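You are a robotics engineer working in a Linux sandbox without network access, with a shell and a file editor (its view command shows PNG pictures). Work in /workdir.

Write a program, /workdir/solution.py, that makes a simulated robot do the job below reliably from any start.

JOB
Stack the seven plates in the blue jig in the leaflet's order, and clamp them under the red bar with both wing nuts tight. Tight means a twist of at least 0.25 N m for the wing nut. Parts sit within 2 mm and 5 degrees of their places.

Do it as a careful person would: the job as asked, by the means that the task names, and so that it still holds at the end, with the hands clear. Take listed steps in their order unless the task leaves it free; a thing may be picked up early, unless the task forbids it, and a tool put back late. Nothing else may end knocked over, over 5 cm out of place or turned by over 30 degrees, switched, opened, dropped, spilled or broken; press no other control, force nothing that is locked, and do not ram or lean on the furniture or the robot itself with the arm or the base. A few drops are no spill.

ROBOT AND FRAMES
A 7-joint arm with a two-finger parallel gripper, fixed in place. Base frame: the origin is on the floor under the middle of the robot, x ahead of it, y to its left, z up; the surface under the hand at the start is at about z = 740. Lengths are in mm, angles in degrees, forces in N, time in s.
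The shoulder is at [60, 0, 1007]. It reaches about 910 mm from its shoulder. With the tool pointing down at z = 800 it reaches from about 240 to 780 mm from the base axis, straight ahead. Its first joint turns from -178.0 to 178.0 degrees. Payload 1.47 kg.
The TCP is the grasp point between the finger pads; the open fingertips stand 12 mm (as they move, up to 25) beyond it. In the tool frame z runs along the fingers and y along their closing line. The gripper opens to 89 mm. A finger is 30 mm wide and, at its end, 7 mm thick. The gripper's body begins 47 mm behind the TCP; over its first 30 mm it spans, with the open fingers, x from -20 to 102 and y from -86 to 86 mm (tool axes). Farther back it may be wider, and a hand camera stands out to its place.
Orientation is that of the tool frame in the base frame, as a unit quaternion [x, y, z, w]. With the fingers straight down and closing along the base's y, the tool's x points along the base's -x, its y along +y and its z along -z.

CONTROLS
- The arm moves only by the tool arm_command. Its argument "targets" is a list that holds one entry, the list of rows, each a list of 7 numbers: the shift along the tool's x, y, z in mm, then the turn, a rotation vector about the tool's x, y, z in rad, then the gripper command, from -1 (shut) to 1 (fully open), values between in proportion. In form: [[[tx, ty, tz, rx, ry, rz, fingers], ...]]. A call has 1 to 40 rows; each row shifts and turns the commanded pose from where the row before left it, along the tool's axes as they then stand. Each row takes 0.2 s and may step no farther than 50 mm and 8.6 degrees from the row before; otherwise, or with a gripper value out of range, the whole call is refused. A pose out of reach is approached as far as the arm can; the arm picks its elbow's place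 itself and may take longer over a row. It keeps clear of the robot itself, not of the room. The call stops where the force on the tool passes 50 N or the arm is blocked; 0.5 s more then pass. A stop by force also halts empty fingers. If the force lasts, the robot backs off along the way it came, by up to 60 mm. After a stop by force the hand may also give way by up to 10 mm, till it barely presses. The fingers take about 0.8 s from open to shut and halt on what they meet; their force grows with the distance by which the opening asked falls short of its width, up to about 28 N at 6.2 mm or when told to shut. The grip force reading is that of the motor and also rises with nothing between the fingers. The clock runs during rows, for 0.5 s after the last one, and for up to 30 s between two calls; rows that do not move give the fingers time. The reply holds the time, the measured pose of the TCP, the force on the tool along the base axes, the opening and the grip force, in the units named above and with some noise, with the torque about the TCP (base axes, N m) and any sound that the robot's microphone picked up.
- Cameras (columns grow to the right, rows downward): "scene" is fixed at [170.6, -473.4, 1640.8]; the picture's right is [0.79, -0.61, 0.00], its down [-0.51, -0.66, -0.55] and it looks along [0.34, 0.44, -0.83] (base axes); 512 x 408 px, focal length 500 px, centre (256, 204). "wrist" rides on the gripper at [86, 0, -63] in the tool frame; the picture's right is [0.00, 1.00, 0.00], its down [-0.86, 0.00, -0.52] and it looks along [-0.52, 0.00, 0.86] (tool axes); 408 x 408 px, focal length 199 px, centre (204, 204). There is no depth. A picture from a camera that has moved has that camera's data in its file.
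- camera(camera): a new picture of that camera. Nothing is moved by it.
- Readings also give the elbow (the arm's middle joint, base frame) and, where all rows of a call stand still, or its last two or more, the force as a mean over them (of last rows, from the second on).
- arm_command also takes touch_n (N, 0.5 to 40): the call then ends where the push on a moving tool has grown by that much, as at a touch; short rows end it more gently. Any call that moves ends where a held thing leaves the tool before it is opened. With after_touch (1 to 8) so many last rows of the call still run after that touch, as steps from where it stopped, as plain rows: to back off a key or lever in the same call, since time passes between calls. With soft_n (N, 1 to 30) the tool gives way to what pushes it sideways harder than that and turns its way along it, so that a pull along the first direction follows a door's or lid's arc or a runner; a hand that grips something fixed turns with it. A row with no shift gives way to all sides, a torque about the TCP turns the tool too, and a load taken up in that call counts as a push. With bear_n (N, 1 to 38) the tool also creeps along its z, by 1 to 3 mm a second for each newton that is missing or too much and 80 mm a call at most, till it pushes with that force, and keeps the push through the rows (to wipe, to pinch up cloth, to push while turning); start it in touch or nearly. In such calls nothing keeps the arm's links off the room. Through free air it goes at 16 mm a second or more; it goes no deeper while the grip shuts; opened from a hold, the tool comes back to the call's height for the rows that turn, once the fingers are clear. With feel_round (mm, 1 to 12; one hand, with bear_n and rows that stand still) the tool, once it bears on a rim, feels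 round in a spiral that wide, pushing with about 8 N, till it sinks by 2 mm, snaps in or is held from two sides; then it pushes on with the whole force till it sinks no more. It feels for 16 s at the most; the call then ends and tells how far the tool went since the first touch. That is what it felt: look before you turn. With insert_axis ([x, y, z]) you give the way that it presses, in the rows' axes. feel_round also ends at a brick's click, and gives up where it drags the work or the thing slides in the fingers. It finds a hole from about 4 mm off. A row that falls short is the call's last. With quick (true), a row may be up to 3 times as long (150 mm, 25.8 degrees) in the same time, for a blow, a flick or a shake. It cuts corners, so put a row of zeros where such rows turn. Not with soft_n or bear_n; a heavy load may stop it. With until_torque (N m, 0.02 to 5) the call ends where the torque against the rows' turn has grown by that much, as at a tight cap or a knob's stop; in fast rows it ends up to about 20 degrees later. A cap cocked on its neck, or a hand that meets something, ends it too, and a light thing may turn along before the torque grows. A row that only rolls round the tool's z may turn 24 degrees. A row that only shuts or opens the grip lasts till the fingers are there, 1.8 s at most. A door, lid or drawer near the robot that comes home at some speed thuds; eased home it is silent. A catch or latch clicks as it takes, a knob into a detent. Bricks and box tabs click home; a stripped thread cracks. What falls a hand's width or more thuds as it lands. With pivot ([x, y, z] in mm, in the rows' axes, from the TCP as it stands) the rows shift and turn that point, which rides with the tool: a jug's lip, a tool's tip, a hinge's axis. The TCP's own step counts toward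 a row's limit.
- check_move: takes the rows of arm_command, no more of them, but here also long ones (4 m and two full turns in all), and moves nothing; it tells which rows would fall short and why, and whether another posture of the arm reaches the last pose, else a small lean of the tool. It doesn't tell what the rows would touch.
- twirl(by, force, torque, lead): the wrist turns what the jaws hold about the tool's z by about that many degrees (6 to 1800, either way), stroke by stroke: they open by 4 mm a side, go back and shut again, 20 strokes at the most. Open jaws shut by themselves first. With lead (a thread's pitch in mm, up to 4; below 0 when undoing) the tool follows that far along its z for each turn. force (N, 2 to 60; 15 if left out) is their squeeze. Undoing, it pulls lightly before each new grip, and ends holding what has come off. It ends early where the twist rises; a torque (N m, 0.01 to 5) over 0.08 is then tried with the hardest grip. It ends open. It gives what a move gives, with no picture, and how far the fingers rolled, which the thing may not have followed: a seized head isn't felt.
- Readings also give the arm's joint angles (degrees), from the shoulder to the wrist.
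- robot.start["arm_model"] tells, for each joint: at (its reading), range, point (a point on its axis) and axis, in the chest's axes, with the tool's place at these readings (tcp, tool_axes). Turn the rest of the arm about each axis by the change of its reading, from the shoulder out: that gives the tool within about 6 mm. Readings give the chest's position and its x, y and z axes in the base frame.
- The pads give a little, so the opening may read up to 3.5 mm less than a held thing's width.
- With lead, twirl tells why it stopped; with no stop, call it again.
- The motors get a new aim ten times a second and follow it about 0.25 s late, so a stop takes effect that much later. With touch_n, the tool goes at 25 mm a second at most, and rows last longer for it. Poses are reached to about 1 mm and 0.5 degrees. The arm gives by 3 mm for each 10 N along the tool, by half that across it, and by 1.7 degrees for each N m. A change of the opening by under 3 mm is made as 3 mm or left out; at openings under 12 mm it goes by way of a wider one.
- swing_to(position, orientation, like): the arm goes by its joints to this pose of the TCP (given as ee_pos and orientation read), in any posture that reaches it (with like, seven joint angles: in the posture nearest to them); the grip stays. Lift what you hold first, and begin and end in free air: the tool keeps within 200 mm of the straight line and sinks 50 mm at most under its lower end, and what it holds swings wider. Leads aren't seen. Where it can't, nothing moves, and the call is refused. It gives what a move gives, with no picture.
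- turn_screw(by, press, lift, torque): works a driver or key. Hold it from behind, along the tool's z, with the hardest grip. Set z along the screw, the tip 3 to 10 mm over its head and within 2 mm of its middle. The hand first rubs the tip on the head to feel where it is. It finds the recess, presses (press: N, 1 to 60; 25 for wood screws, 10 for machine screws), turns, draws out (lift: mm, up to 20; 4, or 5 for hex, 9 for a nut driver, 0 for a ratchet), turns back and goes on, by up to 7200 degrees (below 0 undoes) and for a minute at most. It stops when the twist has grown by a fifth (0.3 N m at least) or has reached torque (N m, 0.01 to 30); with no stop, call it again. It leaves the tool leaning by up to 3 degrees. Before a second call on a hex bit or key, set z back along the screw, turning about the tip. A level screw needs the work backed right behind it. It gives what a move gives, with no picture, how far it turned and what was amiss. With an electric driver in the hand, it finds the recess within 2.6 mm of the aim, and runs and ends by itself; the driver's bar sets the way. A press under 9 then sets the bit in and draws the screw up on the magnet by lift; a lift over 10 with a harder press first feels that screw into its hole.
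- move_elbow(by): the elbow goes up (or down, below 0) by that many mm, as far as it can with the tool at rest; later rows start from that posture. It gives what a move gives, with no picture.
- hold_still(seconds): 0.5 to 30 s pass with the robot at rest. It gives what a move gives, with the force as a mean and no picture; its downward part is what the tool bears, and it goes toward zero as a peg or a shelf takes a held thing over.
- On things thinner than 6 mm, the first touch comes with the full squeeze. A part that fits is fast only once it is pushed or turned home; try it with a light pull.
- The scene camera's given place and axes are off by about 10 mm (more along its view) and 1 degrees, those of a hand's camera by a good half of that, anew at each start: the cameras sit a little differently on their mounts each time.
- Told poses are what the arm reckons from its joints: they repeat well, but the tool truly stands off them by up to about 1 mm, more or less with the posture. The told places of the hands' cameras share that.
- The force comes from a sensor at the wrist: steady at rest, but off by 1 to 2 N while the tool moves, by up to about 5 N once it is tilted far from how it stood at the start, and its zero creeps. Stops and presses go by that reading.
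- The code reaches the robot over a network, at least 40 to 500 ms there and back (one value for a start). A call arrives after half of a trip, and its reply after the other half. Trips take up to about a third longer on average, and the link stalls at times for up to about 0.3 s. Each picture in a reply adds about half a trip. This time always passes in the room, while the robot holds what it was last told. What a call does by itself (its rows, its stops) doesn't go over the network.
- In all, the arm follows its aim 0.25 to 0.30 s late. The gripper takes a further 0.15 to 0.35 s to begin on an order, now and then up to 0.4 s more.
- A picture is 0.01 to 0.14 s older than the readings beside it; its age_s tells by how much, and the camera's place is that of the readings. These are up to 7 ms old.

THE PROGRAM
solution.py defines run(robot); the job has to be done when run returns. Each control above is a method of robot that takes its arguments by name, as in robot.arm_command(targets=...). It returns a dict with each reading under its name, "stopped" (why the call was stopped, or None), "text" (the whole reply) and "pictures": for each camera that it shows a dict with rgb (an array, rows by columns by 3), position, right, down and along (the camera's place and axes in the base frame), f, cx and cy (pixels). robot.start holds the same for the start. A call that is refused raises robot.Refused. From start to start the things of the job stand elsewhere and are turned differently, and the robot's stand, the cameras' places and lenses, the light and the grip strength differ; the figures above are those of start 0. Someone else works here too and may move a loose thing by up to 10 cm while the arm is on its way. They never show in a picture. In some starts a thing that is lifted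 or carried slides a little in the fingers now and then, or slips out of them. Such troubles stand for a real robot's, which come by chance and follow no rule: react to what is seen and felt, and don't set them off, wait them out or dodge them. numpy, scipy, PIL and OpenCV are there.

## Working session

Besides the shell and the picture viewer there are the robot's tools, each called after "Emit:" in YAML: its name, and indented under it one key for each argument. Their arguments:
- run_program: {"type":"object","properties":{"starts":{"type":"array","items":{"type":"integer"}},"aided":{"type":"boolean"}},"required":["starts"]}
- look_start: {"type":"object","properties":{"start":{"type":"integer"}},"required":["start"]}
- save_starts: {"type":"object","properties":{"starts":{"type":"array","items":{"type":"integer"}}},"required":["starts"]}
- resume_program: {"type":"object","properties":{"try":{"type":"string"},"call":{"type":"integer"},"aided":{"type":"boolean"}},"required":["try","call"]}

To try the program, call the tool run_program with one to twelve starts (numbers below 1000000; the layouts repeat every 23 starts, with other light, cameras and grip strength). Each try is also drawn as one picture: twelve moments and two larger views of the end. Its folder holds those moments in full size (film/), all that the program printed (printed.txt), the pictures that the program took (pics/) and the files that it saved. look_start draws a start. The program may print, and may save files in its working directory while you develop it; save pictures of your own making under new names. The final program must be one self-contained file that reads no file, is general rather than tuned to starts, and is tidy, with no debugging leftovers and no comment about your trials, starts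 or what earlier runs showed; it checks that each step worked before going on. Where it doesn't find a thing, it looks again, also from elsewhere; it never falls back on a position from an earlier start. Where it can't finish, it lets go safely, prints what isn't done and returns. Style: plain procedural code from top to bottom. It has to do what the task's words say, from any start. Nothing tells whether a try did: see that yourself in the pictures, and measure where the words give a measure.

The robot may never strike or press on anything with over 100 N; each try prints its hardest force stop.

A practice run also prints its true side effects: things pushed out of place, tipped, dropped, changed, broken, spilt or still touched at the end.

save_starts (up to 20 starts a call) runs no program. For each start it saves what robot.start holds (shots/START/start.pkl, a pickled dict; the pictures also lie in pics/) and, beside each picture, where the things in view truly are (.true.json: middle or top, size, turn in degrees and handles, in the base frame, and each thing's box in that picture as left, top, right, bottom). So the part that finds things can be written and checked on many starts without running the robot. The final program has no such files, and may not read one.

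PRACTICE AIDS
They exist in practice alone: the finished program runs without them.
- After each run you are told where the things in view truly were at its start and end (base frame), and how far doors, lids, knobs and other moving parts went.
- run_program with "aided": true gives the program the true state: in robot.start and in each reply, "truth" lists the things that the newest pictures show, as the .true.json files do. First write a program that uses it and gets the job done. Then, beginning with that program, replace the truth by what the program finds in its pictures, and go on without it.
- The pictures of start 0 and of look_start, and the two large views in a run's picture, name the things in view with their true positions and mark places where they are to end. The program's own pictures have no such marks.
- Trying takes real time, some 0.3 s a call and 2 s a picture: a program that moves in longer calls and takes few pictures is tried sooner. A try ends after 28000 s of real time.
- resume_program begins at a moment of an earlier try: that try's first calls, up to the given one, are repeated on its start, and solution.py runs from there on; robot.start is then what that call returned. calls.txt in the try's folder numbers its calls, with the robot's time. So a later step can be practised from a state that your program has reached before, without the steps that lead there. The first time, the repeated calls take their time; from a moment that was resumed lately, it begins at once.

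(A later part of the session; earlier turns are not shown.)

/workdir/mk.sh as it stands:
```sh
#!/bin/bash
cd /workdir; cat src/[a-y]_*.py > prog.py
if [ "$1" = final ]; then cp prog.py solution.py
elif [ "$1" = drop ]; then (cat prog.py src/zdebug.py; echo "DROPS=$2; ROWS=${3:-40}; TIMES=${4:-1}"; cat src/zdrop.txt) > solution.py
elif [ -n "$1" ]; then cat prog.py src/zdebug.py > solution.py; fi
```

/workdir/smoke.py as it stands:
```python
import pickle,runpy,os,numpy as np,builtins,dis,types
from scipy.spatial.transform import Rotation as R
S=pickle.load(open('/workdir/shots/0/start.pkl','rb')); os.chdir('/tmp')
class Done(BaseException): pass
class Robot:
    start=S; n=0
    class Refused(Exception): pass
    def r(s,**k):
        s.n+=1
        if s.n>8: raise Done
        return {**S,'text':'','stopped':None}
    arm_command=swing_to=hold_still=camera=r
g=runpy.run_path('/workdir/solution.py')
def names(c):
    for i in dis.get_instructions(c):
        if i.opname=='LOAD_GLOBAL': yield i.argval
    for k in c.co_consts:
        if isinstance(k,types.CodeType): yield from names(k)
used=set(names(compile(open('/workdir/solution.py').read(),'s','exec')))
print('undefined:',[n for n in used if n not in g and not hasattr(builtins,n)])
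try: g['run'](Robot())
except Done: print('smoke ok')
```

```bash
cd /workdir && sed -n 960,1343p solution.py
```

```text
            cost += 60 * sum(apart(tool, failed) < 10 for failed in now.failed)
            if cost < lowest:
                best, lowest = grasp, cost
    if best is None:
        raise Setback(f"the {KINDS[part.name].name} is out of reach")
    return best


def backed(tool, by):
    return drawn_in(tool @ frame([0, 0, -by]))


def check_place(part):
    """Takes a close look at a part, and tells whether it lies where it is expected."""
    what, view, pose = KINDS[part.name], look(), part.pose
    if is_flat(pose):
        turns = range(0, 180, 8) if part.name == "nut" else range(-6, 7, 2)
        pose = scan(what.shape, [pose @ frame(yaw=turn) for turn in turns], [view],
                    (what.length / 5, 8, 0))
        pose = fit(what.shape, pose, [view], (3, 3, 0.5, 0.3, 0.3, 5))
    if support(what.shape, pose, view) < what.proof * (1 if is_flat(pose) else 0.5):
        return False
    part.pose = pose
    return True


def take(name):
    """Takes up the first known part of a kind."""
    what = KINDS[name]
    part = next((part for part in now.parts if part.name == name), None)
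    if part is None:
        raise Setback(f"no {what.name} was found")
    grasp = best_grasp(part)
    grip(grasp.opening)
    travel(backed(grasp.tool, 55 if grasp.rough else 42))
    if not check_place(part):
        move(drawn_in(backed(grasp.tool, 70) @ frame([-40, 0, 0])))
        if not check_place(part):
            now.parts = [other for other in now.parts if other is not part]
            raise Setback(f"the {what.name} is not where it was")
    grasp = best_grasp(part)
    grip(grasp.opening)
    if abs(wrist_turn(grasp.tool) - wrist_turn(now.tool)) > 30:
        travel(backed(grasp.tool, 42))
    settle(backed(grasp.tool, 22 if name == "nut" or grasp.rough else 14))
    now.parts = [other for other in now.parts if other is not part]
    now.failed.append(grasp.tool)
    if not feel(grasp.tool, 6, 2.5):
        if now.tool[2, 3] > grasp.tool[2, 3] + (7 if grasp.rough else 2.5):
            raise Setback(f"the fingers met something over the {what.name}")
        move(raised(now.tool, 0.3 + tip_of(grasp.width) - tip_of(grasp.opening)))
    grip(0)
    if grasp.rough and 0.4 < now.opening < grasp.width + 5:
        grasp.width = now.opening
    if now.opening < 0.4 or not -4 < now.opening - grasp.width < 2 + 0.4 * abs(grasp.twist):
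        grip(grasp.opening)
        raise Setback(f"the fingers missed the {what.name}")
    now.failed = []
    held = np.linalg.inv(now.tool) @ part.pose @ frame(yaw=grasp.twist)
    now.load = SimpleNamespace(name=name, pose=held, grasp=grasp)
    held[1, 3] -= middle_of(now.load)[1]
    move(drawn_in(raised(now.tool, 25)), step=8)


def pick(name):
    """Takes up a part, putting it down and taking it anew until it is held fit for use."""
    for _ in range(4):
        if missing()[name]:
            search(name)
        take(name)
        if now.load.grasp.usable:
            return
        set_aside()
    raise Setback(f"the {KINDS[name].name} does not come to lie right")


def holding():
    return now.load is not None and now.opening > max(0.3, now.load.grasp.width - 5)


def check_grip():
    if not holding():
        raise Setback(f"the {KINDS[now.load.name].name} has slipped out of the fingers")


def check_hold():
    """Measures how the held part sits in the fingers now."""
    check_grip()
    what, view = KINDS[now.load.name], look()
    if now.load.name == "nut":
        pivot, axis, span, leeway = WING_TIP_HEIGHT, "roll", (0, 0, 8), (1, 0.1, 3, 3, 0.7, 0.7)
    else:
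        pivot, axis, span, leeway = what.height / 2, "pitch", (12, 0, 12), (3, 1, 3, 0.7, 3, 0.7)
    pinch = now.tool @ now.load.pose @ frame([0, 0, pivot])
    turned = [pinch @ frame(**{axis: turn}) @ frame([0, 0, -pivot]) for turn in range(-26, 27, 2)]
    pose = fit(what.shape, scan(what.shape, turned, [view], span), [view], leeway)
    if support(what.shape, pose, view) < 0.7 * what.proof:
        raise Setback(f"the {what.name} has shifted in the fingers")
    now.load.pose = np.linalg.inv(now.tool) @ pose


def tool_for(pose):
    """The tool pose that brings the held part to a pose, or to the same turned end for end."""
    tools = [pose @ frame(yaw=yaw) @ np.linalg.inv(now.load.pose) for yaw in (0, 180)]
    return min(tools, key=lambda tool: abs(wrist_turn(tool) - 110))


def set_aside():
    """Puts the held part down on a free spot of the table, as level as the hand can get it."""
    name, held = now.load.name, now.load.pose
    lean, load = righting(held), carry(held, KINDS[name].shape.point[::4])
    points = np.r_[hand(56)[::3], load]
    tool, lowest = None, np.inf
    for x, y in product(range(-200, -59, 20), range(-260, 261, 20)):
        spot = frame(now.jig[:3, 3] + [x, y, -carry(lean, load)[:, 2].min()])
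        spot = spot @ frame(yaw=bearing(spot) - (180 if tilt_of(lean) < 35 else 120)) @ lean
        cost = 20 * max(0, 35 - gaps(carry(spot, points)).min()) + 20 * max(0, overreach(spot) + 20)
        if cost + apart(spot, now.tool) < lowest:
            tool, lowest = spot, cost + apart(spot, now.tool)
    travel(raised(tool, 30))
    feel(raised(tool, -1), 4, 2.0)
    check_grip()
    part = SimpleNamespace(name=name, pose=now.tool @ held)
    sure = is_flat(part.pose) and not now.load.grasp.rough
    if not sure:
        move(raised(now.tool, 3))
    let_go(now.opening + 14)
    move(backed(now.tool, 40), step=10)
    if sure:
        now.parts.insert(0, SimpleNamespace(name=name, pose=level(part.pose, TABLE)))
    else:
        inspect(name, middle_of(part))


def let_go(opening):
    grip(opening)
    now.load = None


# ---------------------------------------------------------------- stacking

def stack_ends_at(top):
    """Presses lightly on the middle of the stack, and tells whether it has this height."""
    tool = now.jig @ downward([0, 0, top + tip_of(0)], 180)
    move(raised(tool, max(12, now.tool[2, 3] + 18 - tool[2, 3])))
    grip(0)
    if feel(raised(tool, 4), 5, 2.0):
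        feel(raised(tool, -12), 5, 1.0)
    excess = now.tool[2, 3] - tool[2, 3]
    move(raised(now.tool, 50))
    return abs(excess) < 2.2


def fell_into_place(what, top):
    """Feels whether a lost part lies on the stack, with nothing of it jutting out at the sides."""
    grip(what.width + 8)
    tool = now.jig @ downward([0, 0, top - 3 + tip_of(what.width + 8)], 180)
    travel(raised(tool, STUD_HEIGHT + 35 - top))
    return feel(tool, 4, 4.0) and stack_ends_at(top)


def lower_in(seat, mouth):
    """Lowers the held part through the jig's mouth to its seat, both heights above the table."""
    travel(tool_for(raised(now.jig, STUD_HEIGHT + 14)))
    aside = np.zeros(3)
    for _ in range(4):
        check_hold()
        goal = tool_for(raised(now.jig, seat))
        settle(raised(frame(aside) @ goal, mouth - seat + 3))
        wait()
        free = now.force
        for _ in range(3):
            arrived = feel(frame(aside) @ goal, 10, 2.0)
            check_grip()
            left = now.tool[2, 3] - goal[2, 3]
            tips = carry(now.tool, box((-15, 15), [0], [tip_of(now.opening)]))[:, 2].min()
            if arrived or left < 1 or (tips < TABLE + seat + 0.5 and left < mouth - seat - 1):
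                return
            wait()
            aside[:2] += 0.12 * (now.force - free)[:2]
            if left > mouth - seat - 6:
                break
        if left < min(9, mouth - seat - 6):
            return
        move(raised(goal, STUD_HEIGHT + 14 - seat), step=10)
    raise Setback(f"the {KINDS[now.load.name].name} does not go into the jig")


def stack(name, seat):
    """Lays a plate or the bar on the stack, whose top is at the seat's height."""
    what = KINDS[name]
    if missing()[name] and fell_into_place(what, seat + what.height):
        return
    pick(name)
    lower_in(seat, STUD_HEIGHT if name == "bar" else WALL_HEIGHT)
    let_go(what.width + 12)
    if not stack_ends_at(seat + what.height):
        raise Setback(f"the {what.name} does not lie on the stack")

# ---------------------------------------------------------------- the wing nuts

def stud(end, height=0.0):
    return now.jig @ frame([end * STUD_OFFSET, 0, height])


def turning(end, angle, step, sink=0.0):
    """Tool poses that turn clockwise round a stud."""
    axis = frame(stud(end)[:3, 3])
    count = 1 + int(abs(angle) / step)
    return [axis @ frame([0, 0, -sink * share], -angle * share) @ np.linalg.inv(axis) @ now.tool
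            for share in np.arange(1, count + 1) / count]


def nut_on(end):
    """Looks at the nut on a stud: its pose, its height above the table, whether it is there."""
    shape, view = KINDS["nut"].shape, look()
    poses = [stud(end, 83) @ frame(yaw=yaw) for yaw in range(0, 180, 8)]
    pose = fit(shape, scan(shape, poses, [view], (1, 1, 11)), [view], (0.3, 0.3, 4, 0.3, 0.3, 8))
    return SimpleNamespace(end=end, pose=pose, height=pose[2, 3] - TABLE,
                           seen=support(shape, pose, view) > 0.4)


def visit(end):
    """Goes over a stud with open fingers and looks at its nut."""
    grip(54)
    travel(downward(stud(end, STUD_HEIGHT + 44)[:3, 3], bearing(stud(end)) - 180))
    return nut_on(end)


def take_on_stud(nut, across):
    """Grips a nut on its stud across its "wings" or its "hub", with the wrist wound back."""
    width, turn = (42, 90) if across == "wings" else (18, 0)
    place = stud(nut.end, nut.height + 2.5 + tip_of(width))
    wound = bearing(place) - 15
    tool = downward(place[:3, 3], wound - (wound - yaw_of(nut.pose) - turn) % 180)
    grip(54)
    if apart(now.tool, tool) > 10:
        move(raised(now.tool, 26), raised(downward(place[:3, 3], yaw_of(now.tool)), 26))
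    if not follow(turning(nut.end, wrist_turn(tool) - wrist_turn(now.tool), 22)):
        raise Setback("the fingers met a wing nut")
    for _ in range(3):
        move(tool)
        if apart(now.tool, tool) < 0.7:
            break
    grip(0)
    if abs(now.opening - width) > 4:
        raise Setback("the fingers missed the wing nut")


def fell_onto_stud(end):
    """Looks whether a lost nut sits on a stud, and if so turns it in with a light push."""
    nut = visit(end)
    if nut.seen:
        take_on_stud(nut, "wings")
        follow(turning(end, min(290, 340 - wrist_turn(now.tool)), 12), bear_n=5)
    return nut.seen


def screw_on(end):
    """Sets the held nut on a stud and turns it until its thread holds."""
    over = downward(stud(end, STUD_HEIGHT + 40)[:3, 3], bearing(stud(end)) - 45)
    for aside in (0, -2.5, 2.5):
        travel(over)
        check_hold()
        if tilt_of(now.load.pose) > 6:
            raise Setback("the wing nut has tipped in the fingers")
        miss = stud(end, STUD_HEIGHT + 2) - over @ now.load.pose
        tool = frame(miss[:3, 3]) @ over @ frame([aside, 0, 0])
        settle(tool)
        feel(raised(tool, -10), 3, 1.0)
        check_grip()
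        follow(turning(end, 290, 12), bear_n=5)
        check_grip()
        sunk = (now.tool @ now.load.pose)[2, 3] < TABLE + STUD_HEIGHT - 6
        if sunk or not feel(raised(now.tool, 10), 11, 1.0):
            check_grip()
            return
    raise Setback("the wing nut does not go onto its stud")


def start_nut(end):
    """Gets a nut onto the first turn of a stud's thread."""
    if not (missing()["nut"] and fell_onto_stud(end)):
        pick("nut")
        screw_on(end)
    let_go(54)
    pose = nut_on(end).pose
    move(raised(now.tool, 35))
    now.fixed.append((pose, KINDS["nut"].shape))


def run_down(nut):
    """Gives a nut up to half a turn, and tells whether it has met the bar."""
    take_on_stud(nut, "wings")
    angle = min(180, 345 - wrist_turn(now.tool))
    seated = not follow(turning(nut.end, angle, 16, angle / 360 * 1.25), until_torque=0.13)
    grip(54)
    return seated


def tighten(nut, twist):
    """Turns a seated nut in small steps until it resists with a twist, and tells whether it did."""
    take_on_stud(nut, "hub")
    wait()
    zero, reached = now.torque[2], 0.0
    while reached < twist and wrist_turn(now.tool) < 335:
        follow(turning(nut.end, np.clip((twist - reached) * 30, 5, 10), 5))
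        reached = now.torque[2] - zero
    grip(54)
    return reached >= twist


# ---------------------------------------------------------------- the job

def free_hand():
    """Puts down what the hand still holds, opens it and raises it."""
    if holding():
        move(lifted(now.tool, 875), step=10)
        set_aside()
    let_go(54)
    move(lifted(now.tool, 875), step=10)


def insist(step, *arguments):
    """Tries a step several times, each with an empty hand."""
    for attempt in range(6):
        try:
            if attempt:
                free_hand()
            return step(*arguments)
        except (Setback, now.robot.Refused) as setback:
            trouble = setback
    raise Setback(trouble)


def clamp():
    """Runs both nuts down evenly, so that the bar stays level, and tightens them in turn."""
    nuts = [visit(end) for end in (1, -1)]
    loose, i = [0, 1], 1
    for _ in range(50):
        if i not in loose or nuts[i].height < CLAMP_HEIGHT + 1.2:
            i = max(loose, key=lambda k: nuts[k].height)
        if run_down(nuts[i]):
            loose.remove(i)
        nuts[i] = nut_on(nuts[i].end)
        if not loose:
            break
    if loose or max(nut.height for nut in nuts) > CLAMP_HEIGHT + 2.5:
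        raise Setback("a wing nut does not run down to the bar")
    for twist in (0.35, 0.6):
        for i in (i, 1 - i):
            for _ in range(4):
                tight = tighten(nuts[i], twist)
                nuts[i] = nut_on(nuts[i].end)
                if tight:
                    break
            else:
                raise Setback("a wing nut does not get tight")


def run(robot):
    now.robot, now.fingers, now.load = robot, 1.0, None
    now.jig, now.leaflet = None, None
    now.parts, now.fixed, now.failed, now.offsets = [], [], [], []
    now.todo = [*LEAFLET_ORDER, "bar", "nut", "nut"]
    note(robot.start)
    try:
        insist(get_ready)
        seat = ANVIL_HEIGHT
        for name in [*LEAFLET_ORDER, "bar"]:
            insist(stack, name, seat)
            now.todo.remove(name)
            now.fixed.append((raised(now.jig, seat), KINDS[name].shape))
            seat += KINDS[name].height
        for end in (1, -1):
            insist(start_nut, end)
            now.todo.remove("nut")
        insist(clamp)
    except (Setback, robot.Refused) as setback:
        steps = [f"fitting a {KINDS[name].name}" for name in now.todo] + ["tightening the nuts"]
        print(f"Stopped, because {setback}. Not done: {', '.join(steps)}.")
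    with suppress(Setback, robot.Refused):
        free_hand()
        move(drawn_in(raised(now.tool, 100)))
```

```bash
cd /workdir && python3 - <<'E'
import glob,re
fs=sorted(glob.glob('src/[a-y]_*.py'))
for i,f in enumerate(fs):
    s=open(f).read().strip('\n')+'\n'
    s=re.sub(r'\n+(# -{20,})',r'\n\n\n\1',s)
    if i: s='\n\n'+s
    open(f,'w').write(s)
E
./mk.sh final && python3 smoke.py; grep -n -B3 '^# -----' solution.py | head -60; awk 'length>100' solution.py | wc -l; python3 - <<'E'
import ast,re
src=open('/workdir/solution.py').read()
t=ast.parse(src)
names=[n.name for n in t.body if isinstance(n,(ast.FunctionDef,ast.ClassDef))]
for n in t.body:
    if isinstance(n,ast.Assign):
        names+= [x.id for x in n.targets if isinstance(x,ast.Name)]
    if isinstance(n,(ast.Import,ast.ImportFrom)):
        names+=[a.asname or a.name for a in n.names]
print('unused:',[n for n in names if len(re.findall(r'\b'+n+r'\b',src))<2])
print('open(' in src, 'print(' in src, src.count('print('))
E
cp solution.py final_a.py; md5sum solution.py
```

```text
undefined: []
smoke ok
40-    """A step did not work."""
41-
42-
43:# ---------------------------------------------------------------- geometry
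--
198-                  box((-50, 50), (-70, 70), (-170, -77))], step=9).point
199-
200-
201:# ---------------------------------------------------------------- fitting models to pictures
--
345-    return pose
346-
347-
348:# ---------------------------------------------------------------- finding things on the table
--
535-            for part in [part for part in parts if part.name == name][:count]]
536-
537-
538:# ---------------------------------------------------------------- moving the arm
--
705-    return digest(picture, now.tool, now.opening)
706-
707-
708:# ---------------------------------------------------------------- getting to know the table
--
775-    take_stock(views)
776-
777-
778:# ---------------------------------------------------------------- finding a part that has fallen
--
896-            return
897-
898-
899:# ---------------------------------------------------------------- picking up
--
1099-    now.load = None
1100-
1101-
1102:# ---------------------------------------------------------------- stacking
--
1160-        raise Setback(f"the {what.name} does not lie on the stack")
1161-
1162-
1163:# ---------------------------------------------------------------- the wing nuts
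--
1273-    return reached >= twist
1274-
1275-
1276:# ---------------------------------------------------------------- the job
0
unused: []
False True 1
572567c983bfc250da87ff5485d31956  solution.py
```

Emit:
run_program:
  starts: [1001,1002,1003,1004,1005,1006,1007,1008,1009,1010,1011,1012]

```text
start 1001: the program ran to its end; ended at 928 s after 513 calls; force stops 0; side effects: none; picture: runs/027_start1001/film.png
truly, at the start (base frame, mm): thick black plate middle [608.0, 137.0, 758.0], turned -2.0 degrees; copper plate middle [537.0, -289.0, 756.0], turned -36.0 degrees; bright plate middle [612.0, 257.0, 756.0], turned -2.0 degrees; blued plate middle [466.0, -386.0, 757.0], turned -36.0 degrees; bright plate middle [605.0, 77.0, 756.0], turned -2.0 degrees; copper plate middle [610.0, 197.0, 756.0], turned -2.0 degrees; thick black plate middle [502.0, -338.0, 758.0], turned -36.0 degrees; clamp bar middle [431.0, -435.0, 759.0], turned -36.0 degrees; wing nut middle [517.0, -25.0, 750.0], turned 174.0 degrees; wing nut middle [702.0, 69.0, 750.0], turned -45.0 degrees; plate rest middle [609.0, 167.0, 747.0], turned -92.0 degrees
truly, at the end (base frame, mm): thick black plate middle [605.0, -90.0, 768.0], turned 90.0 degrees; thick black plate middle [605.0, -90.0, 800.0], turned 90.0 degrees; clamp bar middle [605.0, -90.0, 810.0], turned 90.0 degrees; wing nut middle [605.0, -14.0, 825.0], turned 123.0 degrees; wing nut middle [605.0, -166.0, 825.0], turned -1.0 degrees; plate rest middle [609.0, 167.0, 747.0], turned -92.0 degrees; leaflet middle [870.0, -18.0, 873.0], turned -92.0 degrees; plate rest middle [484.0, -362.0, 747.0], turned -126.0 degrees

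start 1002: the program ran to its end; ended at 1045 s after 520 calls; force stops 0; side effects: none; picture: runs/027_start1002/film.png
truly, at the start (base frame, mm): thick black plate middle [591.0, 226.0, 758.0], turned 27.0 degrees; copper plate middle [575.0, -244.0, 756.0], turned -7.0 degrees; bright plate middle [537.0, 333.0, 756.0], turned 27.0 degrees; blued plate middle [560.0, -363.0, 757.0], turned -7.0 degrees; bright plate middle [618.0, 172.0, 756.0], turned 27.0 degrees; copper plate middle [564.0, 279.0, 756.0], turned 27.0 degrees; thick black plate middle [568.0, -304.0, 758.0], turned -7.0 degrees; clamp bar middle [553.0, -423.0, 759.0], turned -7.0 degrees; wing nut middle [645.0, 97.0, 750.0], turned -7.0 degrees; wing nut middle [508.0, -90.0, 750.0], turned 89.0 degrees; plate rest middle [577.0, 253.0, 747.0], turned -63.0 degrees
truly, at the end (base frame, mm): thick black plate middle [605.0, -39.0, 768.0], turned 90.0 degrees; bright plate middle [605.0, -40.0, 789.0], turned 90.0 degrees; blued plate middle [605.0, -40.0, 784.0], turned 90.0 degrees; bright plate middle [605.0, -40.0, 779.0], turned 90.0 degrees; thick black plate middle [605.0, -40.0, 800.0], turned 90.0 degrees; clamp bar middle [604.0, -40.0, 810.0], turned 90.0 degrees; wing nut middle [605.0, -116.0, 825.0], turned -58.0 degrees; wing nut middle [605.0, 36.0, 825.0], turned 141.0 degrees; leaflet middle [877.0, -58.0, 873.0], turned -107.0 degrees; plate rest middle [564.0, -334.0, 747.0], turned -97.0 degrees; plate rest middle [577.0, 253.0, 747.0], turned -63.0 degrees

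start 1003: the program ran to its end; ended at 902 s after 475 calls; force stops 0; side effects: none; picture: runs/027_start1003/film.png
truly, at the start (base frame, mm): thick black plate middle [594.0, 206.0, 758.0], turned 6.0 degrees; copper plate middle [502.0, -241.0, 756.0], turned 24.0 degrees; bright plate middle [581.0, 325.0, 756.0], turned 6.0 degrees; blued plate middle [550.0, -351.0, 757.0], turned 24.0 degrees; bright plate middle [601.0, 146.0, 756.0], turned 6.0 degrees; copper plate middle [588.0, 266.0, 756.0], turned 6.0 degrees; thick black plate middle [526.0, -296.0, 758.0], turned 24.0 degrees; clamp bar middle [574.0, -406.0, 759.0], turned 24.0 degrees; wing nut middle [411.0, 30.0, 750.0], turned 91.0 degrees; wing nut middle [502.0, 9.0, 750.0], turned 64.0 degrees
truly, at the end (base frame, mm): thick black plate middle [605.0, -40.0, 768.0], turned 90.0 degrees; bright plate middle [605.0, -40.0, 789.0], turned 90.0 degrees; blued plate middle [605.0, -40.0, 784.0], turned 90.0 degrees; copper plate middle [605.0, -40.0, 794.0], turned 90.0 degrees; thick black plate middle [605.0, -40.0, 800.0], turned 90.0 degrees; clamp bar middle [604.0, -41.0, 810.0], turned 90.0 degrees; wing nut middle [605.0, -116.0, 825.0], turned 165.0 degrees; wing nut middle [605.0, 36.0, 825.0], turned -52.0 degrees; plate rest middle [538.0, -324.0, 747.0], turned -66.0 degrees; leaflet middle [895.0, 87.0, 873.0], turned -101.0 degrees; plate rest middle [591.0, 236.0, 747.0], turned -84.0 degrees

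start 1004: the program ran to its end; ended at 785 s after 500 calls; force stops 0; side effects: none; picture: runs/027_start1004/film.png
truly, at the start (base frame, mm): thick black plate middle [667.0, 233.0, 758.0], turned -12.0 degrees; copper plate middle [613.0, -211.0, 756.0], turned 26.0 degrees; bright plate middle [692.0, 350.0, 756.0], turned -12.0 degrees; blued plate middle [666.0, -319.0, 757.0], turned 26.0 degrees; bright plate middle [655.0, 174.0, 756.0], turned -12.0 degrees; copper plate middle [680.0, 292.0, 756.0], turned -12.0 degrees; thick black plate middle [639.0, -265.0, 758.0], turned 26.0 degrees; clamp bar middle [692.0, -372.0, 759.0], turned 26.0 degrees; wing nut middle [488.0, 388.0, 750.0], turned -114.0 degrees; wing nut middle [541.0, 125.0, 750.0], turned -103.0 degrees
truly, at the end (base frame, mm): thick black plate middle [655.0, 11.0, 768.0], turned 90.0 degrees; copper plate middle [655.0, 10.0, 774.0], turned 90.0 degrees; bright plate middle [655.0, 10.0, 789.0], turned 90.0 degrees; blued plate middle [655.0, 11.0, 784.0], turned 90.0 degrees; bright plate middle [655.0, 10.0, 779.0], turned 90.0 degrees; copper plate middle [655.0, 10.0, 794.0], turned 90.0 degrees; thick black plate middle [655.0, 11.0, 800.0], turned 90.0 degrees; clamp bar middle [655.0, 11.0, 810.0], turned 90.0 degrees; wing nut middle [655.0, -66.0, 825.0], turned -62.0 degrees; wing nut middle [655.0, 86.0, 825.0], turned -166.0 degrees; leaflet middle [884.0, 13.0, 873.0], turned -98.0 degrees; plate rest middle [674.0, 262.0, 747.0], turned -102.0 degrees; plate rest middle [653.0, -292.0, 747.0], turned -64.0 degrees

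start 1005: the program ran to its end; ended at 788 s after 452 calls; force stops 0; side effects: none; picture: runs/027_start1005/film.png
truly, at the start (base frame, mm): thick black plate middle [502.0, 79.0, 758.0], turned -28.0 degrees; copper plate middle [679.0, -285.0, 756.0], turned 16.0 degrees; bright plate middle [558.0, 185.0, 756.0], turned -28.0 degrees; blued plate middle [712.0, -401.0, 757.0], turned 16.0 degrees; bright plate middle [474.0, 26.0, 756.0], turned -28.0 degrees; copper plate middle [530.0, 132.0, 756.0], turned -28.0 degrees; thick black plate middle [696.0, -343.0, 758.0], turned 16.0 degrees; clamp bar middle [728.0, -458.0, 759.0], turned 16.0 degrees; wing nut middle [425.0, -322.0, 750.0], turned -160.0 degrees; wing nut middle [465.0, -133.0, 750.0], turned 180.0 degrees
truly, at the end (base frame, mm): thick black plate middle [605.0, -139.0, 801.0], turned 90.0 degrees; bright plate middle [605.0, -140.0, 790.0], turned 90.0 degrees; blued plate middle [605.0, -140.0, 785.0], turned 90.0 degrees; thick black plate middle [605.0, -139.0, 768.0], turned 90.0 degrees; clamp bar middle [605.0, -140.0, 811.0], turned 90.0 degrees; wing nut middle [605.0, -216.0, 826.0], turned 159.0 degrees; wing nut middle [605.0, -64.0, 826.0], turned 132.0 degrees; plate rest middle [704.0, -372.0, 747.0], turned -74.0 degrees; leaflet middle [893.0, -71.0, 873.0], turned -92.0 degrees; plate rest middle [516.0, 106.0, 747.0], turned -118.0 degrees

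start 1006: the program ran to its end; ended at 772 s after 443 calls; force stops 0; side effects: none; picture: runs/027_start1006/film.png
truly, at the start (base frame, mm): thick black plate middle [663.0, 182.0, 758.0], turned 34.0 degrees; copper plate middle [632.0, -290.0, 756.0], turned -10.0 degrees; bright plate middle [597.0, 282.0, 756.0], turned 34.0 degrees; blued plate middle [611.0, -408.0, 757.0], turned -10.0 degrees; bright plate middle [696.0, 132.0, 756.0], turned 34.0 degrees; copper plate middle [630.0, 232.0, 756.0], turned 34.0 degrees; thick black plate middle [622.0, -349.0, 758.0], turned -10.0 degrees; clamp bar middle [600.0, -467.0, 759.0], turned -10.0 degrees; wing nut middle [608.0, -30.0, 750.0], turned 28.0 degrees; wing nut middle [807.0, -75.0, 750.0], turned -143.0 degrees
truly, at the end (base frame, mm): thick black plate middle [705.0, -90.0, 801.0], turned 90.0 degrees; copper plate middle [705.0, -90.0, 775.0], turned 90.0 degrees; bright plate middle [705.0, -90.0, 790.0], turned 90.0 degrees; blued plate middle [705.0, -90.0, 785.0], turned 90.0 degrees; bright plate middle [705.0, -90.0, 779.0], turned 90.0 degrees; copper plate middle [705.0, -90.0, 795.0], turned 90.0 degrees; thick black plate middle [705.0, -90.0, 768.0], turned 90.0 degrees; clamp bar middle [706.0, -89.0, 811.0], turned 90.0 degrees; wing nut middle [705.0, -166.0, 826.0], turned -30.0 degrees; wing nut middle [705.0, -14.0, 826.0], turned 179.0 degrees; leaflet middle [952.0, 24.0, 873.0], turned -87.0 degrees; plate rest middle [646.0, 207.0, 747.0], turned -56.0 degrees; plate rest middle [616.0, -379.0, 747.0], turned -100.0 degrees

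start 1007: the program ran to its end; ended at 871 s after 486 calls; force stops 0; side effects: none; picture: runs/027_start1007/film.png
truly, at the start (base frame, mm): thick black plate middle [704.0, 122.0, 758.0], turned 29.0 degrees; copper plate middle [580.0, -302.0, 756.0], turned 32.0 degrees; bright plate middle [646.0, 228.0, 756.0], turned 29.0 degrees; blued plate middle [645.0, -404.0, 757.0], turned 32.0 degrees; bright plate middle [732.0, 70.0, 756.0], turned 29.0 degrees; copper plate middle [675.0, 175.0, 756.0], turned 29.0 degrees; thick black plate middle [612.0, -353.0, 758.0], turned 32.0 degrees; clamp bar middle [677.0, -454.0, 759.0], turned 32.0 degrees; wing nut middle [444.0, -87.0, 750.0], turned 35.0 degrees; wing nut middle [469.0, -150.0, 750.0], turned 157.0 degrees; plate rest middle [689.0, 149.0, 747.0], turned -61.0 degrees
truly, at the end (base frame, mm): thick black plate middle [605.0, -140.0, 801.0], turned 90.0 degrees; copper plate middle [605.0, -140.0, 775.0], turned 90.0 degrees; bright plate middle [605.0, -140.0, 790.0], turned 90.0 degrees; blued plate middle [605.0, -140.0, 785.0], turned 90.0 degrees; bright plate middle [605.0, -140.0, 779.0], turned 90.0 degrees; copper plate middle [605.0, -140.0, 795.0], turned 90.0 degrees; thick black plate middle [605.0, -140.0, 768.0], turned 90.0 degrees; clamp bar middle [606.0, -141.0, 811.0], turned 90.0 degrees; wing nut middle [605.0, -216.0, 826.0], turned -16.0 degrees; wing nut middle [605.0, -64.0, 826.0], turned -14.0 degrees; plate rest middle [689.0, 149.0, 747.0], turned -61.0 degrees; leaflet middle [919.0, -142.0, 873.0], turned -92.0 degrees; plate rest middle [628.0, -378.0, 747.0], turned -58.0 degrees

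start 1008: the program ran to its end; ended at 833 s after 513 calls; force stops 0; side effects: none; picture: runs/027_start1008/film.png
truly, at the start (base frame, mm): thick black plate middle [534.0, 171.0, 758.0], turned -30.0 degrees; copper plate middle [522.0, -195.0, 756.0], turned 19.0 degrees; bright plate middle [595.0, 275.0, 756.0], turned -30.0 degrees; blued plate middle [562.0, -308.0, 757.0], turned 19.0 degrees; bright plate middle [504.0, 120.0, 756.0], turned -30.0 degrees; copper plate middle [564.0, 223.0, 756.0], turned -30.0 degrees; thick black plate middle [542.0, -251.0, 758.0], turned 19.0 degrees; clamp bar middle [582.0, -364.0, 759.0], turned 19.0 degrees; wing nut middle [678.0, -77.0, 750.0], turned -42.0 degrees; wing nut middle [562.0, -479.0, 750.0], turned 111.0 degrees; plate rest middle [549.0, 197.0, 747.0], turned -120.0 degrees
truly, at the end (base frame, mm): thick black plate middle [605.0, -40.0, 801.0], turned 90.0 degrees; copper plate middle [605.0, -39.0, 775.0], turned 90.0 degrees; bright plate middle [605.0, -40.0, 790.0], turned 90.0 degrees; blued plate middle [605.0, -39.0, 785.0], turned 90.0 degrees; bright plate middle [605.0, -39.0, 779.0], turned 90.0 degrees; copper plate middle [605.0, -39.0, 795.0], turned 90.0 degrees; thick black plate middle [605.0, -39.0, 768.0], turned 90.0 degrees; clamp bar middle [605.0, -40.0, 811.0], turned 90.0 degrees; wing nut middle [605.0, 36.0, 826.0], turned 164.0 degrees; wing nut middle [605.0, -116.0, 826.0], turned 74.0 degrees; plate rest middle [552.0, -279.0, 747.0], turned -71.0 degrees; leaflet middle [842.0, -31.0, 873.0], turned -83.0 degrees; plate rest middle [549.0, 197.0, 747.0], turned -120.0 degrees

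start 1009: the program ran to its end; ended at 843 s after 532 calls; force stops 0; side effects: none; picture: runs/027_start1009/film.png
truly, at the start (base frame, mm): thick black plate middle [554.0, 88.0, 758.0], turned 33.0 degrees; copper plate middle [605.0, -281.0, 756.0], turned 12.0 degrees; bright plate middle [488.0, 188.0, 756.0], turned 33.0 degrees; blued plate middle [631.0, -398.0, 757.0], turned 12.0 degrees; bright plate middle [587.0, 37.0, 756.0], turned 33.0 degrees; copper plate middle [521.0, 138.0, 756.0], turned 33.0 degrees; thick black plate middle [618.0, -339.0, 758.0], turned 12.0 degrees; clamp bar middle [643.0, -457.0, 759.0], turned 12.0 degrees; wing nut middle [767.0, -157.0, 750.0], turned 29.0 degrees; wing nut middle [730.0, -270.0, 750.0], turned 158.0 degrees; plate rest middle [538.0, 113.0, 747.0], turned -57.0 degrees
truly, at the end (base frame, mm): thick black plate middle [655.0, -90.0, 768.0], turned 90.0 degrees; bright plate middle [655.0, -90.0, 790.0], turned 90.0 degrees; blued plate middle [655.0, -90.0, 784.0], turned 90.0 degrees; bright plate middle [655.0, -90.0, 779.0], turned 90.0 degrees; copper plate middle [655.0, -90.0, 794.0], turned 90.0 degrees; thick black plate middle [655.0, -90.0, 800.0], turned 90.0 degrees; clamp bar middle [654.0, -90.0, 810.0], turned 90.0 degrees; wing nut middle [655.0, -14.0, 825.0], turned 125.0 degrees; wing nut middle [655.0, -166.0, 825.0], turned 61.0 degrees; plate rest middle [538.0, 113.0, 747.0], turned -57.0 degrees; leaflet middle [937.0, -191.0, 873.0], turned -82.0 degrees; plate rest middle [624.0, -369.0, 747.0], turned -78.0 degrees

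start 1010: the program ran to its end; ended at 783 s after 499 calls; force stops 0; side effects: none; picture: runs/027_start1010/film.png
truly, at the start (base frame, mm): thick black plate middle [584.0, 131.0, 758.0], turned -8.0 degrees; copper plate middle [601.0, -329.0, 756.0], turned 9.0 degrees; bright plate middle [600.0, 250.0, 756.0], turned -8.0 degrees; blued plate middle [619.0, -448.0, 757.0], turned 9.0 degrees; bright plate middle [576.0, 72.0, 756.0], turned -8.0 degrees; copper plate middle [592.0, 190.0, 756.0], turned -8.0 degrees; thick black plate middle [610.0, -388.0, 758.0], turned 9.0 degrees; clamp bar middle [629.0, -507.0, 759.0], turned 9.0 degrees; wing nut middle [467.0, -24.0, 750.0], turned 29.0 degrees; wing nut middle [487.0, -140.0, 750.0], turned 12.0 degrees
truly, at the end (base frame, mm): thick black plate middle [605.0, -140.0, 801.0], turned 90.0 degrees; copper plate middle [605.0, -140.0, 775.0], turned 90.0 degrees; bright plate middle [605.0, -140.0, 790.0], turned 90.0 degrees; blued plate middle [605.0, -140.0, 785.0], turned 90.0 degrees; bright plate middle [605.0, -140.0, 779.0], turned 90.0 degrees; copper plate middle [605.0, -140.0, 795.0], turned 90.0 degrees; thick black plate middle [605.0, -140.0, 768.0], turned 90.0 degrees; clamp bar middle [605.0, -140.0, 811.0], turned 90.0 degrees; wing nut middle [605.0, -216.0, 826.0], turned -29.0 degrees; wing nut middle [605.0, -64.0, 826.0], turned -27.0 degrees; leaflet middle [842.0, -201.0, 873.0], turned -91.0 degrees; plate rest middle [588.0, 161.0, 747.0], turned -98.0 degrees; plate rest middle [615.0, -418.0, 747.0], turned -81.0 degrees

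start 1011: the program ran to its end; ended at 804 s after 486 calls; force stops 0; side effects: none; picture: runs/027_start1011/film.png
truly, at the start (base frame, mm): thick black plate middle [633.0, 235.0, 758.0], turned 27.0 degrees; copper plate middle [733.0, -70.0, 756.0], turned 3.0 degrees; blued plate middle [738.0, -190.0, 757.0], turned 3.0 degrees; bright plate middle [660.0, 181.0, 756.0], turned 27.0 degrees; copper plate middle [606.0, 288.0, 756.0], turned 27.0 degrees; thick black plate middle [735.0, -130.0, 758.0], turned 3.0 degrees; clamp bar middle [741.0, -250.0, 759.0], turned 3.0 degrees; wing nut middle [475.0, 154.0, 750.0], turned 62.0 degrees; wing nut middle [441.0, 79.0, 750.0], turned 27.0 degrees; plate rest middle [737.0, -160.0, 747.0], turned -87.0 degrees
truly, at the end (base frame, mm): thick black plate middle [605.0, 11.0, 801.0], turned 90.0 degrees; copper plate middle [605.0, 10.0, 775.0], turned 90.0 degrees; bright plate middle [605.0, 10.0, 790.0], turned 90.0 degrees; blued plate middle [605.0, 10.0, 785.0], turned 90.0 degrees; bright plate middle [605.0, 10.0, 779.0], turned 90.0 degrees; copper plate middle [605.0, 10.0, 795.0], turned 90.0 degrees; thick black plate middle [605.0, 11.0, 768.0], turned 90.0 degrees; clamp bar middle [605.0, 10.0, 811.0], turned 90.0 degrees; wing nut middle [605.0, -66.0, 826.0], turned -11.0 degrees; wing nut middle [605.0, 86.0, 826.0], turned 6.0 degrees; plate rest middle [620.0, 262.0, 747.0], turned -63.0 degrees; leaflet middle [923.0, 28.0, 873.0], turned -94.0 degrees; plate rest middle [737.0, -160.0, 747.0], turned -87.0 degrees

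start 1012: the program ran to its end; ended at 982 s after 467 calls; force stops 0; side effects: none; picture: runs/027_start1012/film.png
truly, at the start (base frame, mm): thick black plate middle [490.0, 120.0, 758.0], turned 4.0 degrees; copper plate middle [507.0, -202.0, 756.0], turned 13.0 degrees; bright plate middle [481.0, 239.0, 756.0], turned 4.0 degrees; blued plate middle [533.0, -319.0, 757.0], turned 13.0 degrees; bright plate middle [494.0, 60.0, 756.0], turned 4.0 degrees; copper plate middle [486.0, 179.0, 756.0], turned 4.0 degrees; thick black plate middle [520.0, -261.0, 758.0], turned 13.0 degrees; clamp bar middle [546.0, -378.0, 759.0], turned 13.0 degrees; wing nut middle [459.0, -39.0, 750.0], turned 155.0 degrees; wing nut middle [461.0, -108.0, 750.0], turned 28.0 degrees; plate rest middle [526.0, -290.0, 747.0], turned -77.0 degrees
truly, at the end (base frame, mm): thick black plate middle [605.0, 11.0, 768.0], turned 90.0 degrees; copper plate middle [605.0, 11.0, 795.0], turned 90.0 degrees; bright plate middle [605.0, 11.0, 790.0], turned 90.0 degrees; blued plate middle [605.0, 11.0, 785.0], turned 90.0 degrees; bright plate middle [605.0, 10.0, 779.0], turned 90.0 degrees; copper plate middle [605.0, 11.0, 775.0], turned 90.0 degrees; thick black plate middle [605.0, 11.0, 801.0], turned 90.0 degrees; clamp bar middle [605.0, 10.0, 811.0], turned 90.0 degrees; wing nut middle [605.0, 86.0, 826.0], turned 180.0 degrees; wing nut middle [605.0, -66.0, 826.0], turned -2.0 degrees; leaflet middle [780.0, -2.0, 873.0], turned -87.0 degrees; plate rest middle [526.0, -290.0, 747.0], turned -77.0 degrees; plate rest middle [488.0, 150.0, 747.0], turned -86.0 degrees
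```

```bash
cd /workdir && ls runs/027_start1002 runs/027_start1002/film; for s in $(seq 1001 1012); do echo "$s printed: $(wc -c < runs/027_start$s/printed.txt)"; done; head -30 runs/027_start1002/calls.txt | cut -c1-220; cat runs/027_start1002/printed.txt
```

```text
runs/027_start1002:
calls.txt
film
film.png
pics
printed.txt
solution.py

runs/027_start1002/film:
00_0s.png
01_40s.png
02_90s.png
03_130s.png
04_184s.png
05_259s.png
06_322s.png
07_446s.png
08_624s.png
09_771s.png
10_903s.png
11_1045s.png
1001 printed: 0
1002 printed: 0
1003 printed: 0
1004 printed: 0
1005 printed: 0
1006 printed: 0
1007 printed: 0
1008 printed: 0
1009 printed: 0
1010 printed: 0
1011 printed: 0
1012 printed: 0
1 1.8 s arm_command
2 6.3 s swing_to
3 9.1 s arm_command
4 9.6 s camera
5 12.8 s arm_command
6 13.2 s camera
7 16.3 s arm_command
8 16.8 s camera
9 19.8 s arm_command
10 20.3 s camera
11 23.1 s arm_command
12 23.5 s camera
13 26.6 s arm_command
14 27.1 s camera
15 30.2 s arm_command
16 30.7 s camera
17 33.8 s arm_command
18 34.2 s camera
19 40.0 s arm_command
20 40.5 s camera
21 43.6 s arm_command
22 44.2 s camera
23 46.3 s arm_command
24 46.9 s camera
25 51.1 s arm_command
26 51.6 s camera
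27 53.9 s arm_command
28 54.3 s camera
29 57.4 s arm_command
30 57.9 s camera
```

View /workdir/runs/027_start1002/film.png

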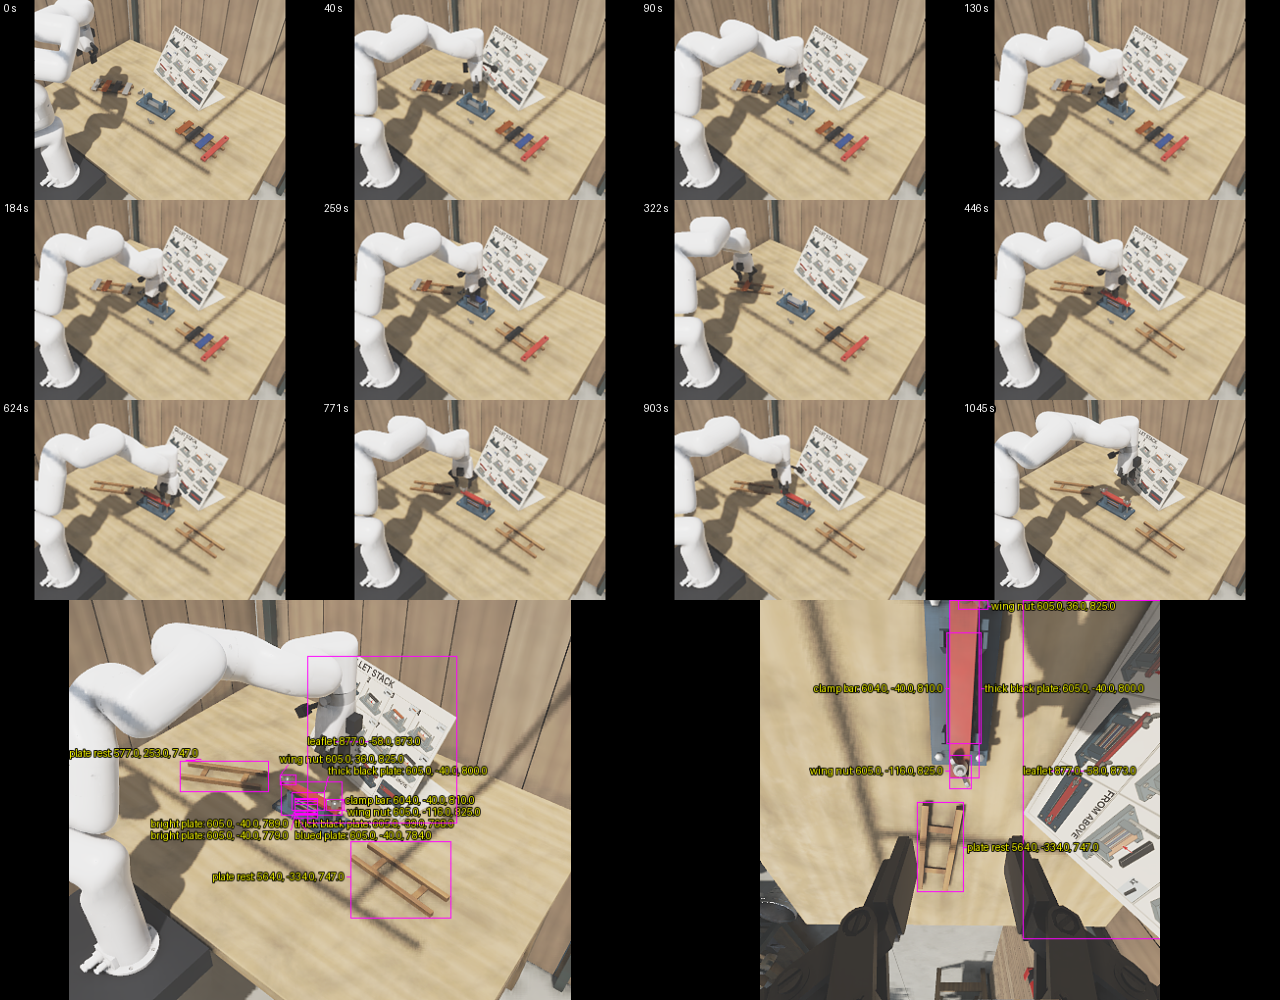

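View /workdir/runs/027_start1001/film.png

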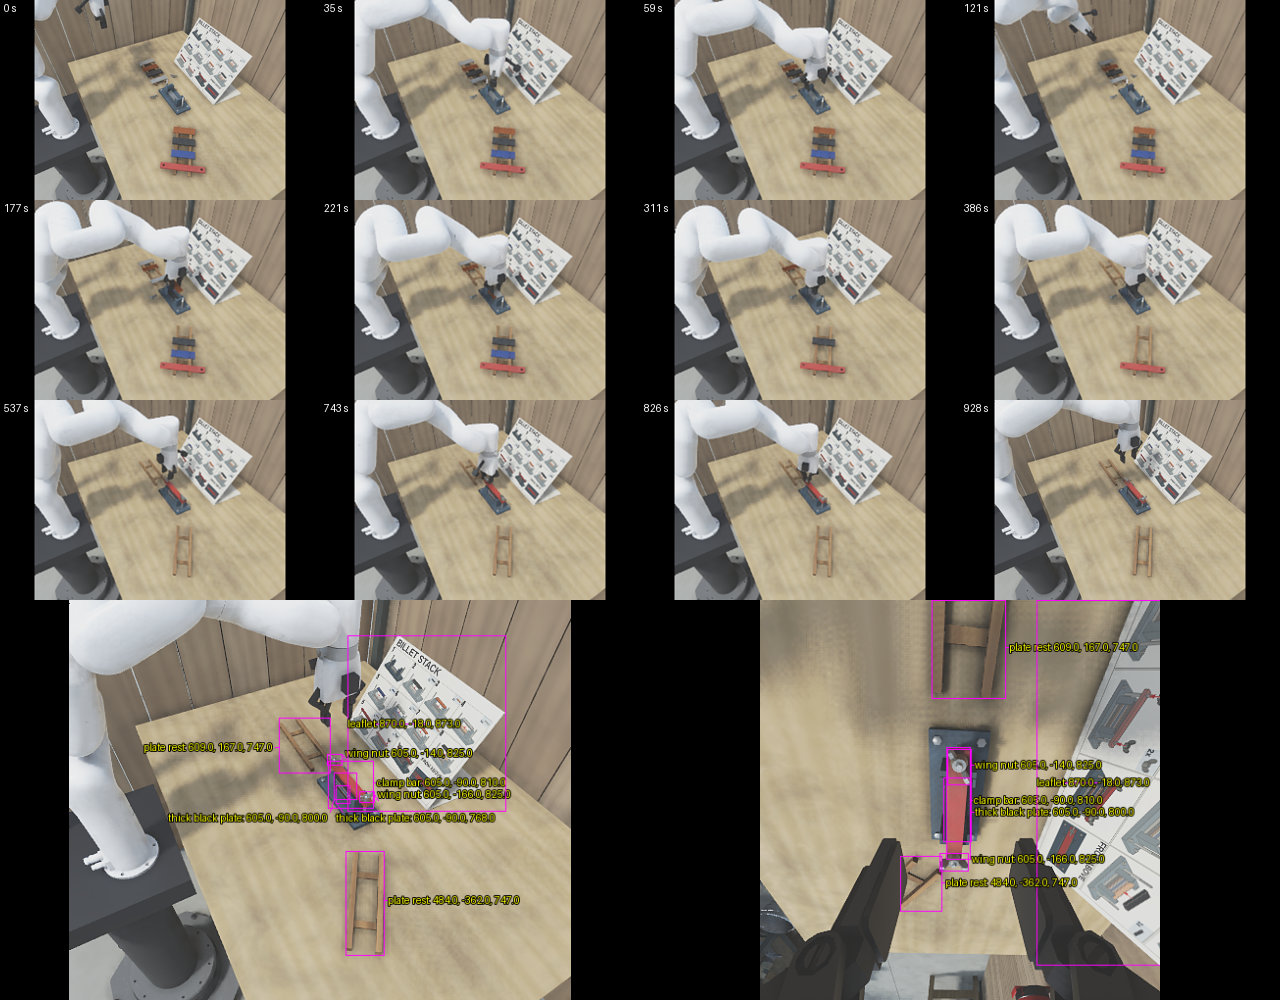

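```bash
cd /workdir && ls runs/027_start1001/pics | head -8; ls runs/027_start1001/pics | wc -l; cat runs/027_start1001/pics/$(ls runs/027_start1001/pics | grep json | sed -n 30p) | head -c 700; echo; for s in $(seq 1001 1012); do echo "$s: $(awk '{printf "%s", ($4=="camera")?"C":($4=="hold_still")?"h":($4=="swing_to")?"S":"."}' runs/027_start$s/calls.txt)"; done; awk '{print $4,$5,$6,$7,$8}' runs/027_start10*/calls.txt | sort | uniq -c
```

```text
000_scene.json
000_scene.png
000_wrist.json
000_wrist.png
005_wrist.json
005_wrist.png
008_wrist.json
008_wrist.png
160
{"position": [578.5, 289.6, 1049.2], "right": [-0.0009, -1.0, -0.0005], "down": [-0.9998, 0.0009, -0.0213], "along": [0.0213, 0.0005, -0.9998], "f": 198.6, "cx": 204.0, "cy": 204.0, "age_s": 0.101}
1001: .S.C.C.C.C.C.C.C.C.C.C.C.C.C.C.C.C.C.C.C.C.C.C.C.C.C.C.C.C..C.......C..h.........C......C...h.........C.......C...h.........C......C...h.........C......C..h.........C.......C...h.........C......C..h.........C.......C..h.........C...........C......C.....C...C......C.........C..C.C.....C.......C.....C.....C.....C.....C......C.....C.....C......C.....C.......C.....C.......C........C.....C......C.....C.......C......C......C....h..............................C.....h...........................C...h....C....h....C..
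1002: .S.C.C.C.C.C.C.C.C.C.C.C.C.C.C.C.C.C.C..C......C...h.........C..........C......h.........C.........C..h.........C.......C..h.........C......C...h.........C.........C..h.........C..........C..h.........C.......C..h.........C............C......C.....C...C...............C......C......C..C.C.....C.....C......C.....C.....C......C.....C.....C......C......C.....C.......C......C......C.......C........C.....C........C.....C.......C......C......C...h........................C.....h.....................C....h.....C....h....C..
1003: .S.C.C.C.C.C.C.C.C.C.C.C.C.C.C.C.C.C.C..C......C..h.........C........C..h.........C.......C...h.........C.......C...h.........C......C.....h.........C......C......h.........C......C..h.........C......C.....h.........C.......C.....C...C......C......C..S.C.C.....C.....C.......C.....C.....C......C.......C.....C......C.....C.....C.......C.......C.....C......C.....C......C.....C......C.......C......C...h.....................C....h.......................C....h....C....h....C..
1004: .S.C.C.C.C.C.C.C.C.C.C.C.C.C.C.C.C.C.C..C........C..h.........C.......C......h.........C......C....h.........C.......C.....h.........C.......C....h.........C..........C......h.........C......C......h.........C.......C.....h.........C.......C.....C...C......C......C..C.C.....C......C.....C.....C.....C.....C.......C......C.....C.....C......C.......C.......C.......C......C.......C.....C.....C......C.....C......C......C...h...............C.....h...............................C...h....C......h....C..
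1005: .S.C.C.C.C.C.C.C.C.C.C.C.C.C.C.C.C.C.C..C......C......h.........C.......C..h.........C......C...h.........C......C..h.........C..........C...h.........C.........C..h.........C..........C..h.........C......C..h.........C.......C.....C...C..........C.......C..C.C.....C.....C.....C......C.......C......C.....C......C.....C......C.......C........C......C......C......C......C......C.....C......C...h....................C....h.....C....h....C....h......C..
1006: .S.C.C.C.C.C.C.C.C.C.C.C.C.C.C.C.C.C.C..C......C..h.........C.......C...h.........C......C..h.........C.......C...h.........C......C...h.........C......C..h.........C......C..h.........C......C..h.........C...........C......C.....C...C.......C.....C..C.C.....C......C.....C......C.....C......C......C.....C.....C.......C.....C.....C......C........C......C......C........C......C........C.......C...h..........C.....h....C...h.....C....h....C..
1007: .S.C.C.C.C.C.C.C.C.C.C.C.C.C.C.C.C.C.C..C.......C..h.........C......C..h.........C..........C..h.........C........C..h.........C......C..h.........C......C...h.........C......C...h.........C..........C..h.........C.C...C..C.C.C.C.S.C.C.C.C..C.C.C..C...........C.......C.....C...C.......C.....C..C.C.....C.....C.....C.....C.....C.......C......C.......C.....C.....C.......C......C.....C......C.....C.......C......C.......C......C.......C...h..........C.....h....C.....h......C....h....C..
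1008: .S.C.C.C.C.C.C.C.C.C.C.C.C.C.C.C.C.C.C..C......C.....h.........C.........C......h.........C......C..h.........C......C..h.........C..........C....h.........C.......C..h.........C..........C..h.........C........C......h.........C...........C........C........C...S.C..........C..C.C.C.C.S.C.C.C.C..C.C.C.C........C.....C..C.C......C.....C.....C......C.....C.....C......C.....C........C.....C.....C.......C.....C.....C.....C.......C......C.....C......C......C......C...h..........C....h....C.....h......C....h....C..
1009: .S.C.C.C.C.C.C.C.C.C.C.C.C.C.C.C.C.C.C..C........C......h.........C........C.....h.........C........C......h.........C......C....h.........C.......C...h.........C.......C...h.........C......C...h.........C..........C..h.........C...........C.......C.....C...C...........C...........C.....C..C.C......C.....C......C.......C......C.....C......C......C......C......C.....C.....C.....C........C.....C.......C......C......C......C.......C.....C......C......C....h.....................C....h.....................C.....h....C......h....C..
1010: .S.C.C.C.C.C.C.C.C.C.C.C.C.C.C.C.C.C.C..C......C....h.........C......C......h.........C.........C....h.........C.......C......h.........C.......C..h.........C..........C..h.........C......C....h.........C.........C....h.........C..........C.....C...C.C...C..C.C.C.C.S.C.C.C.C..C.C.C.C..........C.........C..C.C.....C......C.......C.......C.....C......C......C.....C......C.....C......C.....C.....C......C.......C......C.......C.......C.....C.......C....h..........C.....h....C...h......C....h....C..
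1011: .S.C.C.C.C.C.C.C.C.C.C.C.C.C.C.C.C.C.C..C..........C..h.........C..........C...h.........C..........C...h.........C......C...h.........C.......C..h.........C.......C..h.........C........C..h.........C.......C..h.........C.C...C..C.C.C.C.S.C.C.C.C..C.C.C.C......C.......C...C......C.........C..C.C.....C.......C......C.....C......C.......C......C......C......C.....C.....C.....C.....C.....C.....C.......C.......C......C.......C......C...h...........C......h....C...h.......C.....h....C..
1012: .S.C.C.C.C.C.C.C.C.C.C.C.C.C.C.C.C.C.C..C......C..h.........C......C...h.........C......C..h.........C......C...h.........C......C..h.........C.......C..h.........C......C..h.........C.......C..h.........C.C...C..C.C.C.C.S.C.C.C.C..C.C.C.C..........C.........C...C......C.....C..C.C.......C.....C.....C......C......C.....C.......C......C.....C.....C.....C......C.......C.....C........C.....C......C.......C......C........C...h.......C....h....C...h......C....h....C..
   4835 arm_command    
    888 camera    
    144 hold_still    
     19 swing_to    
```

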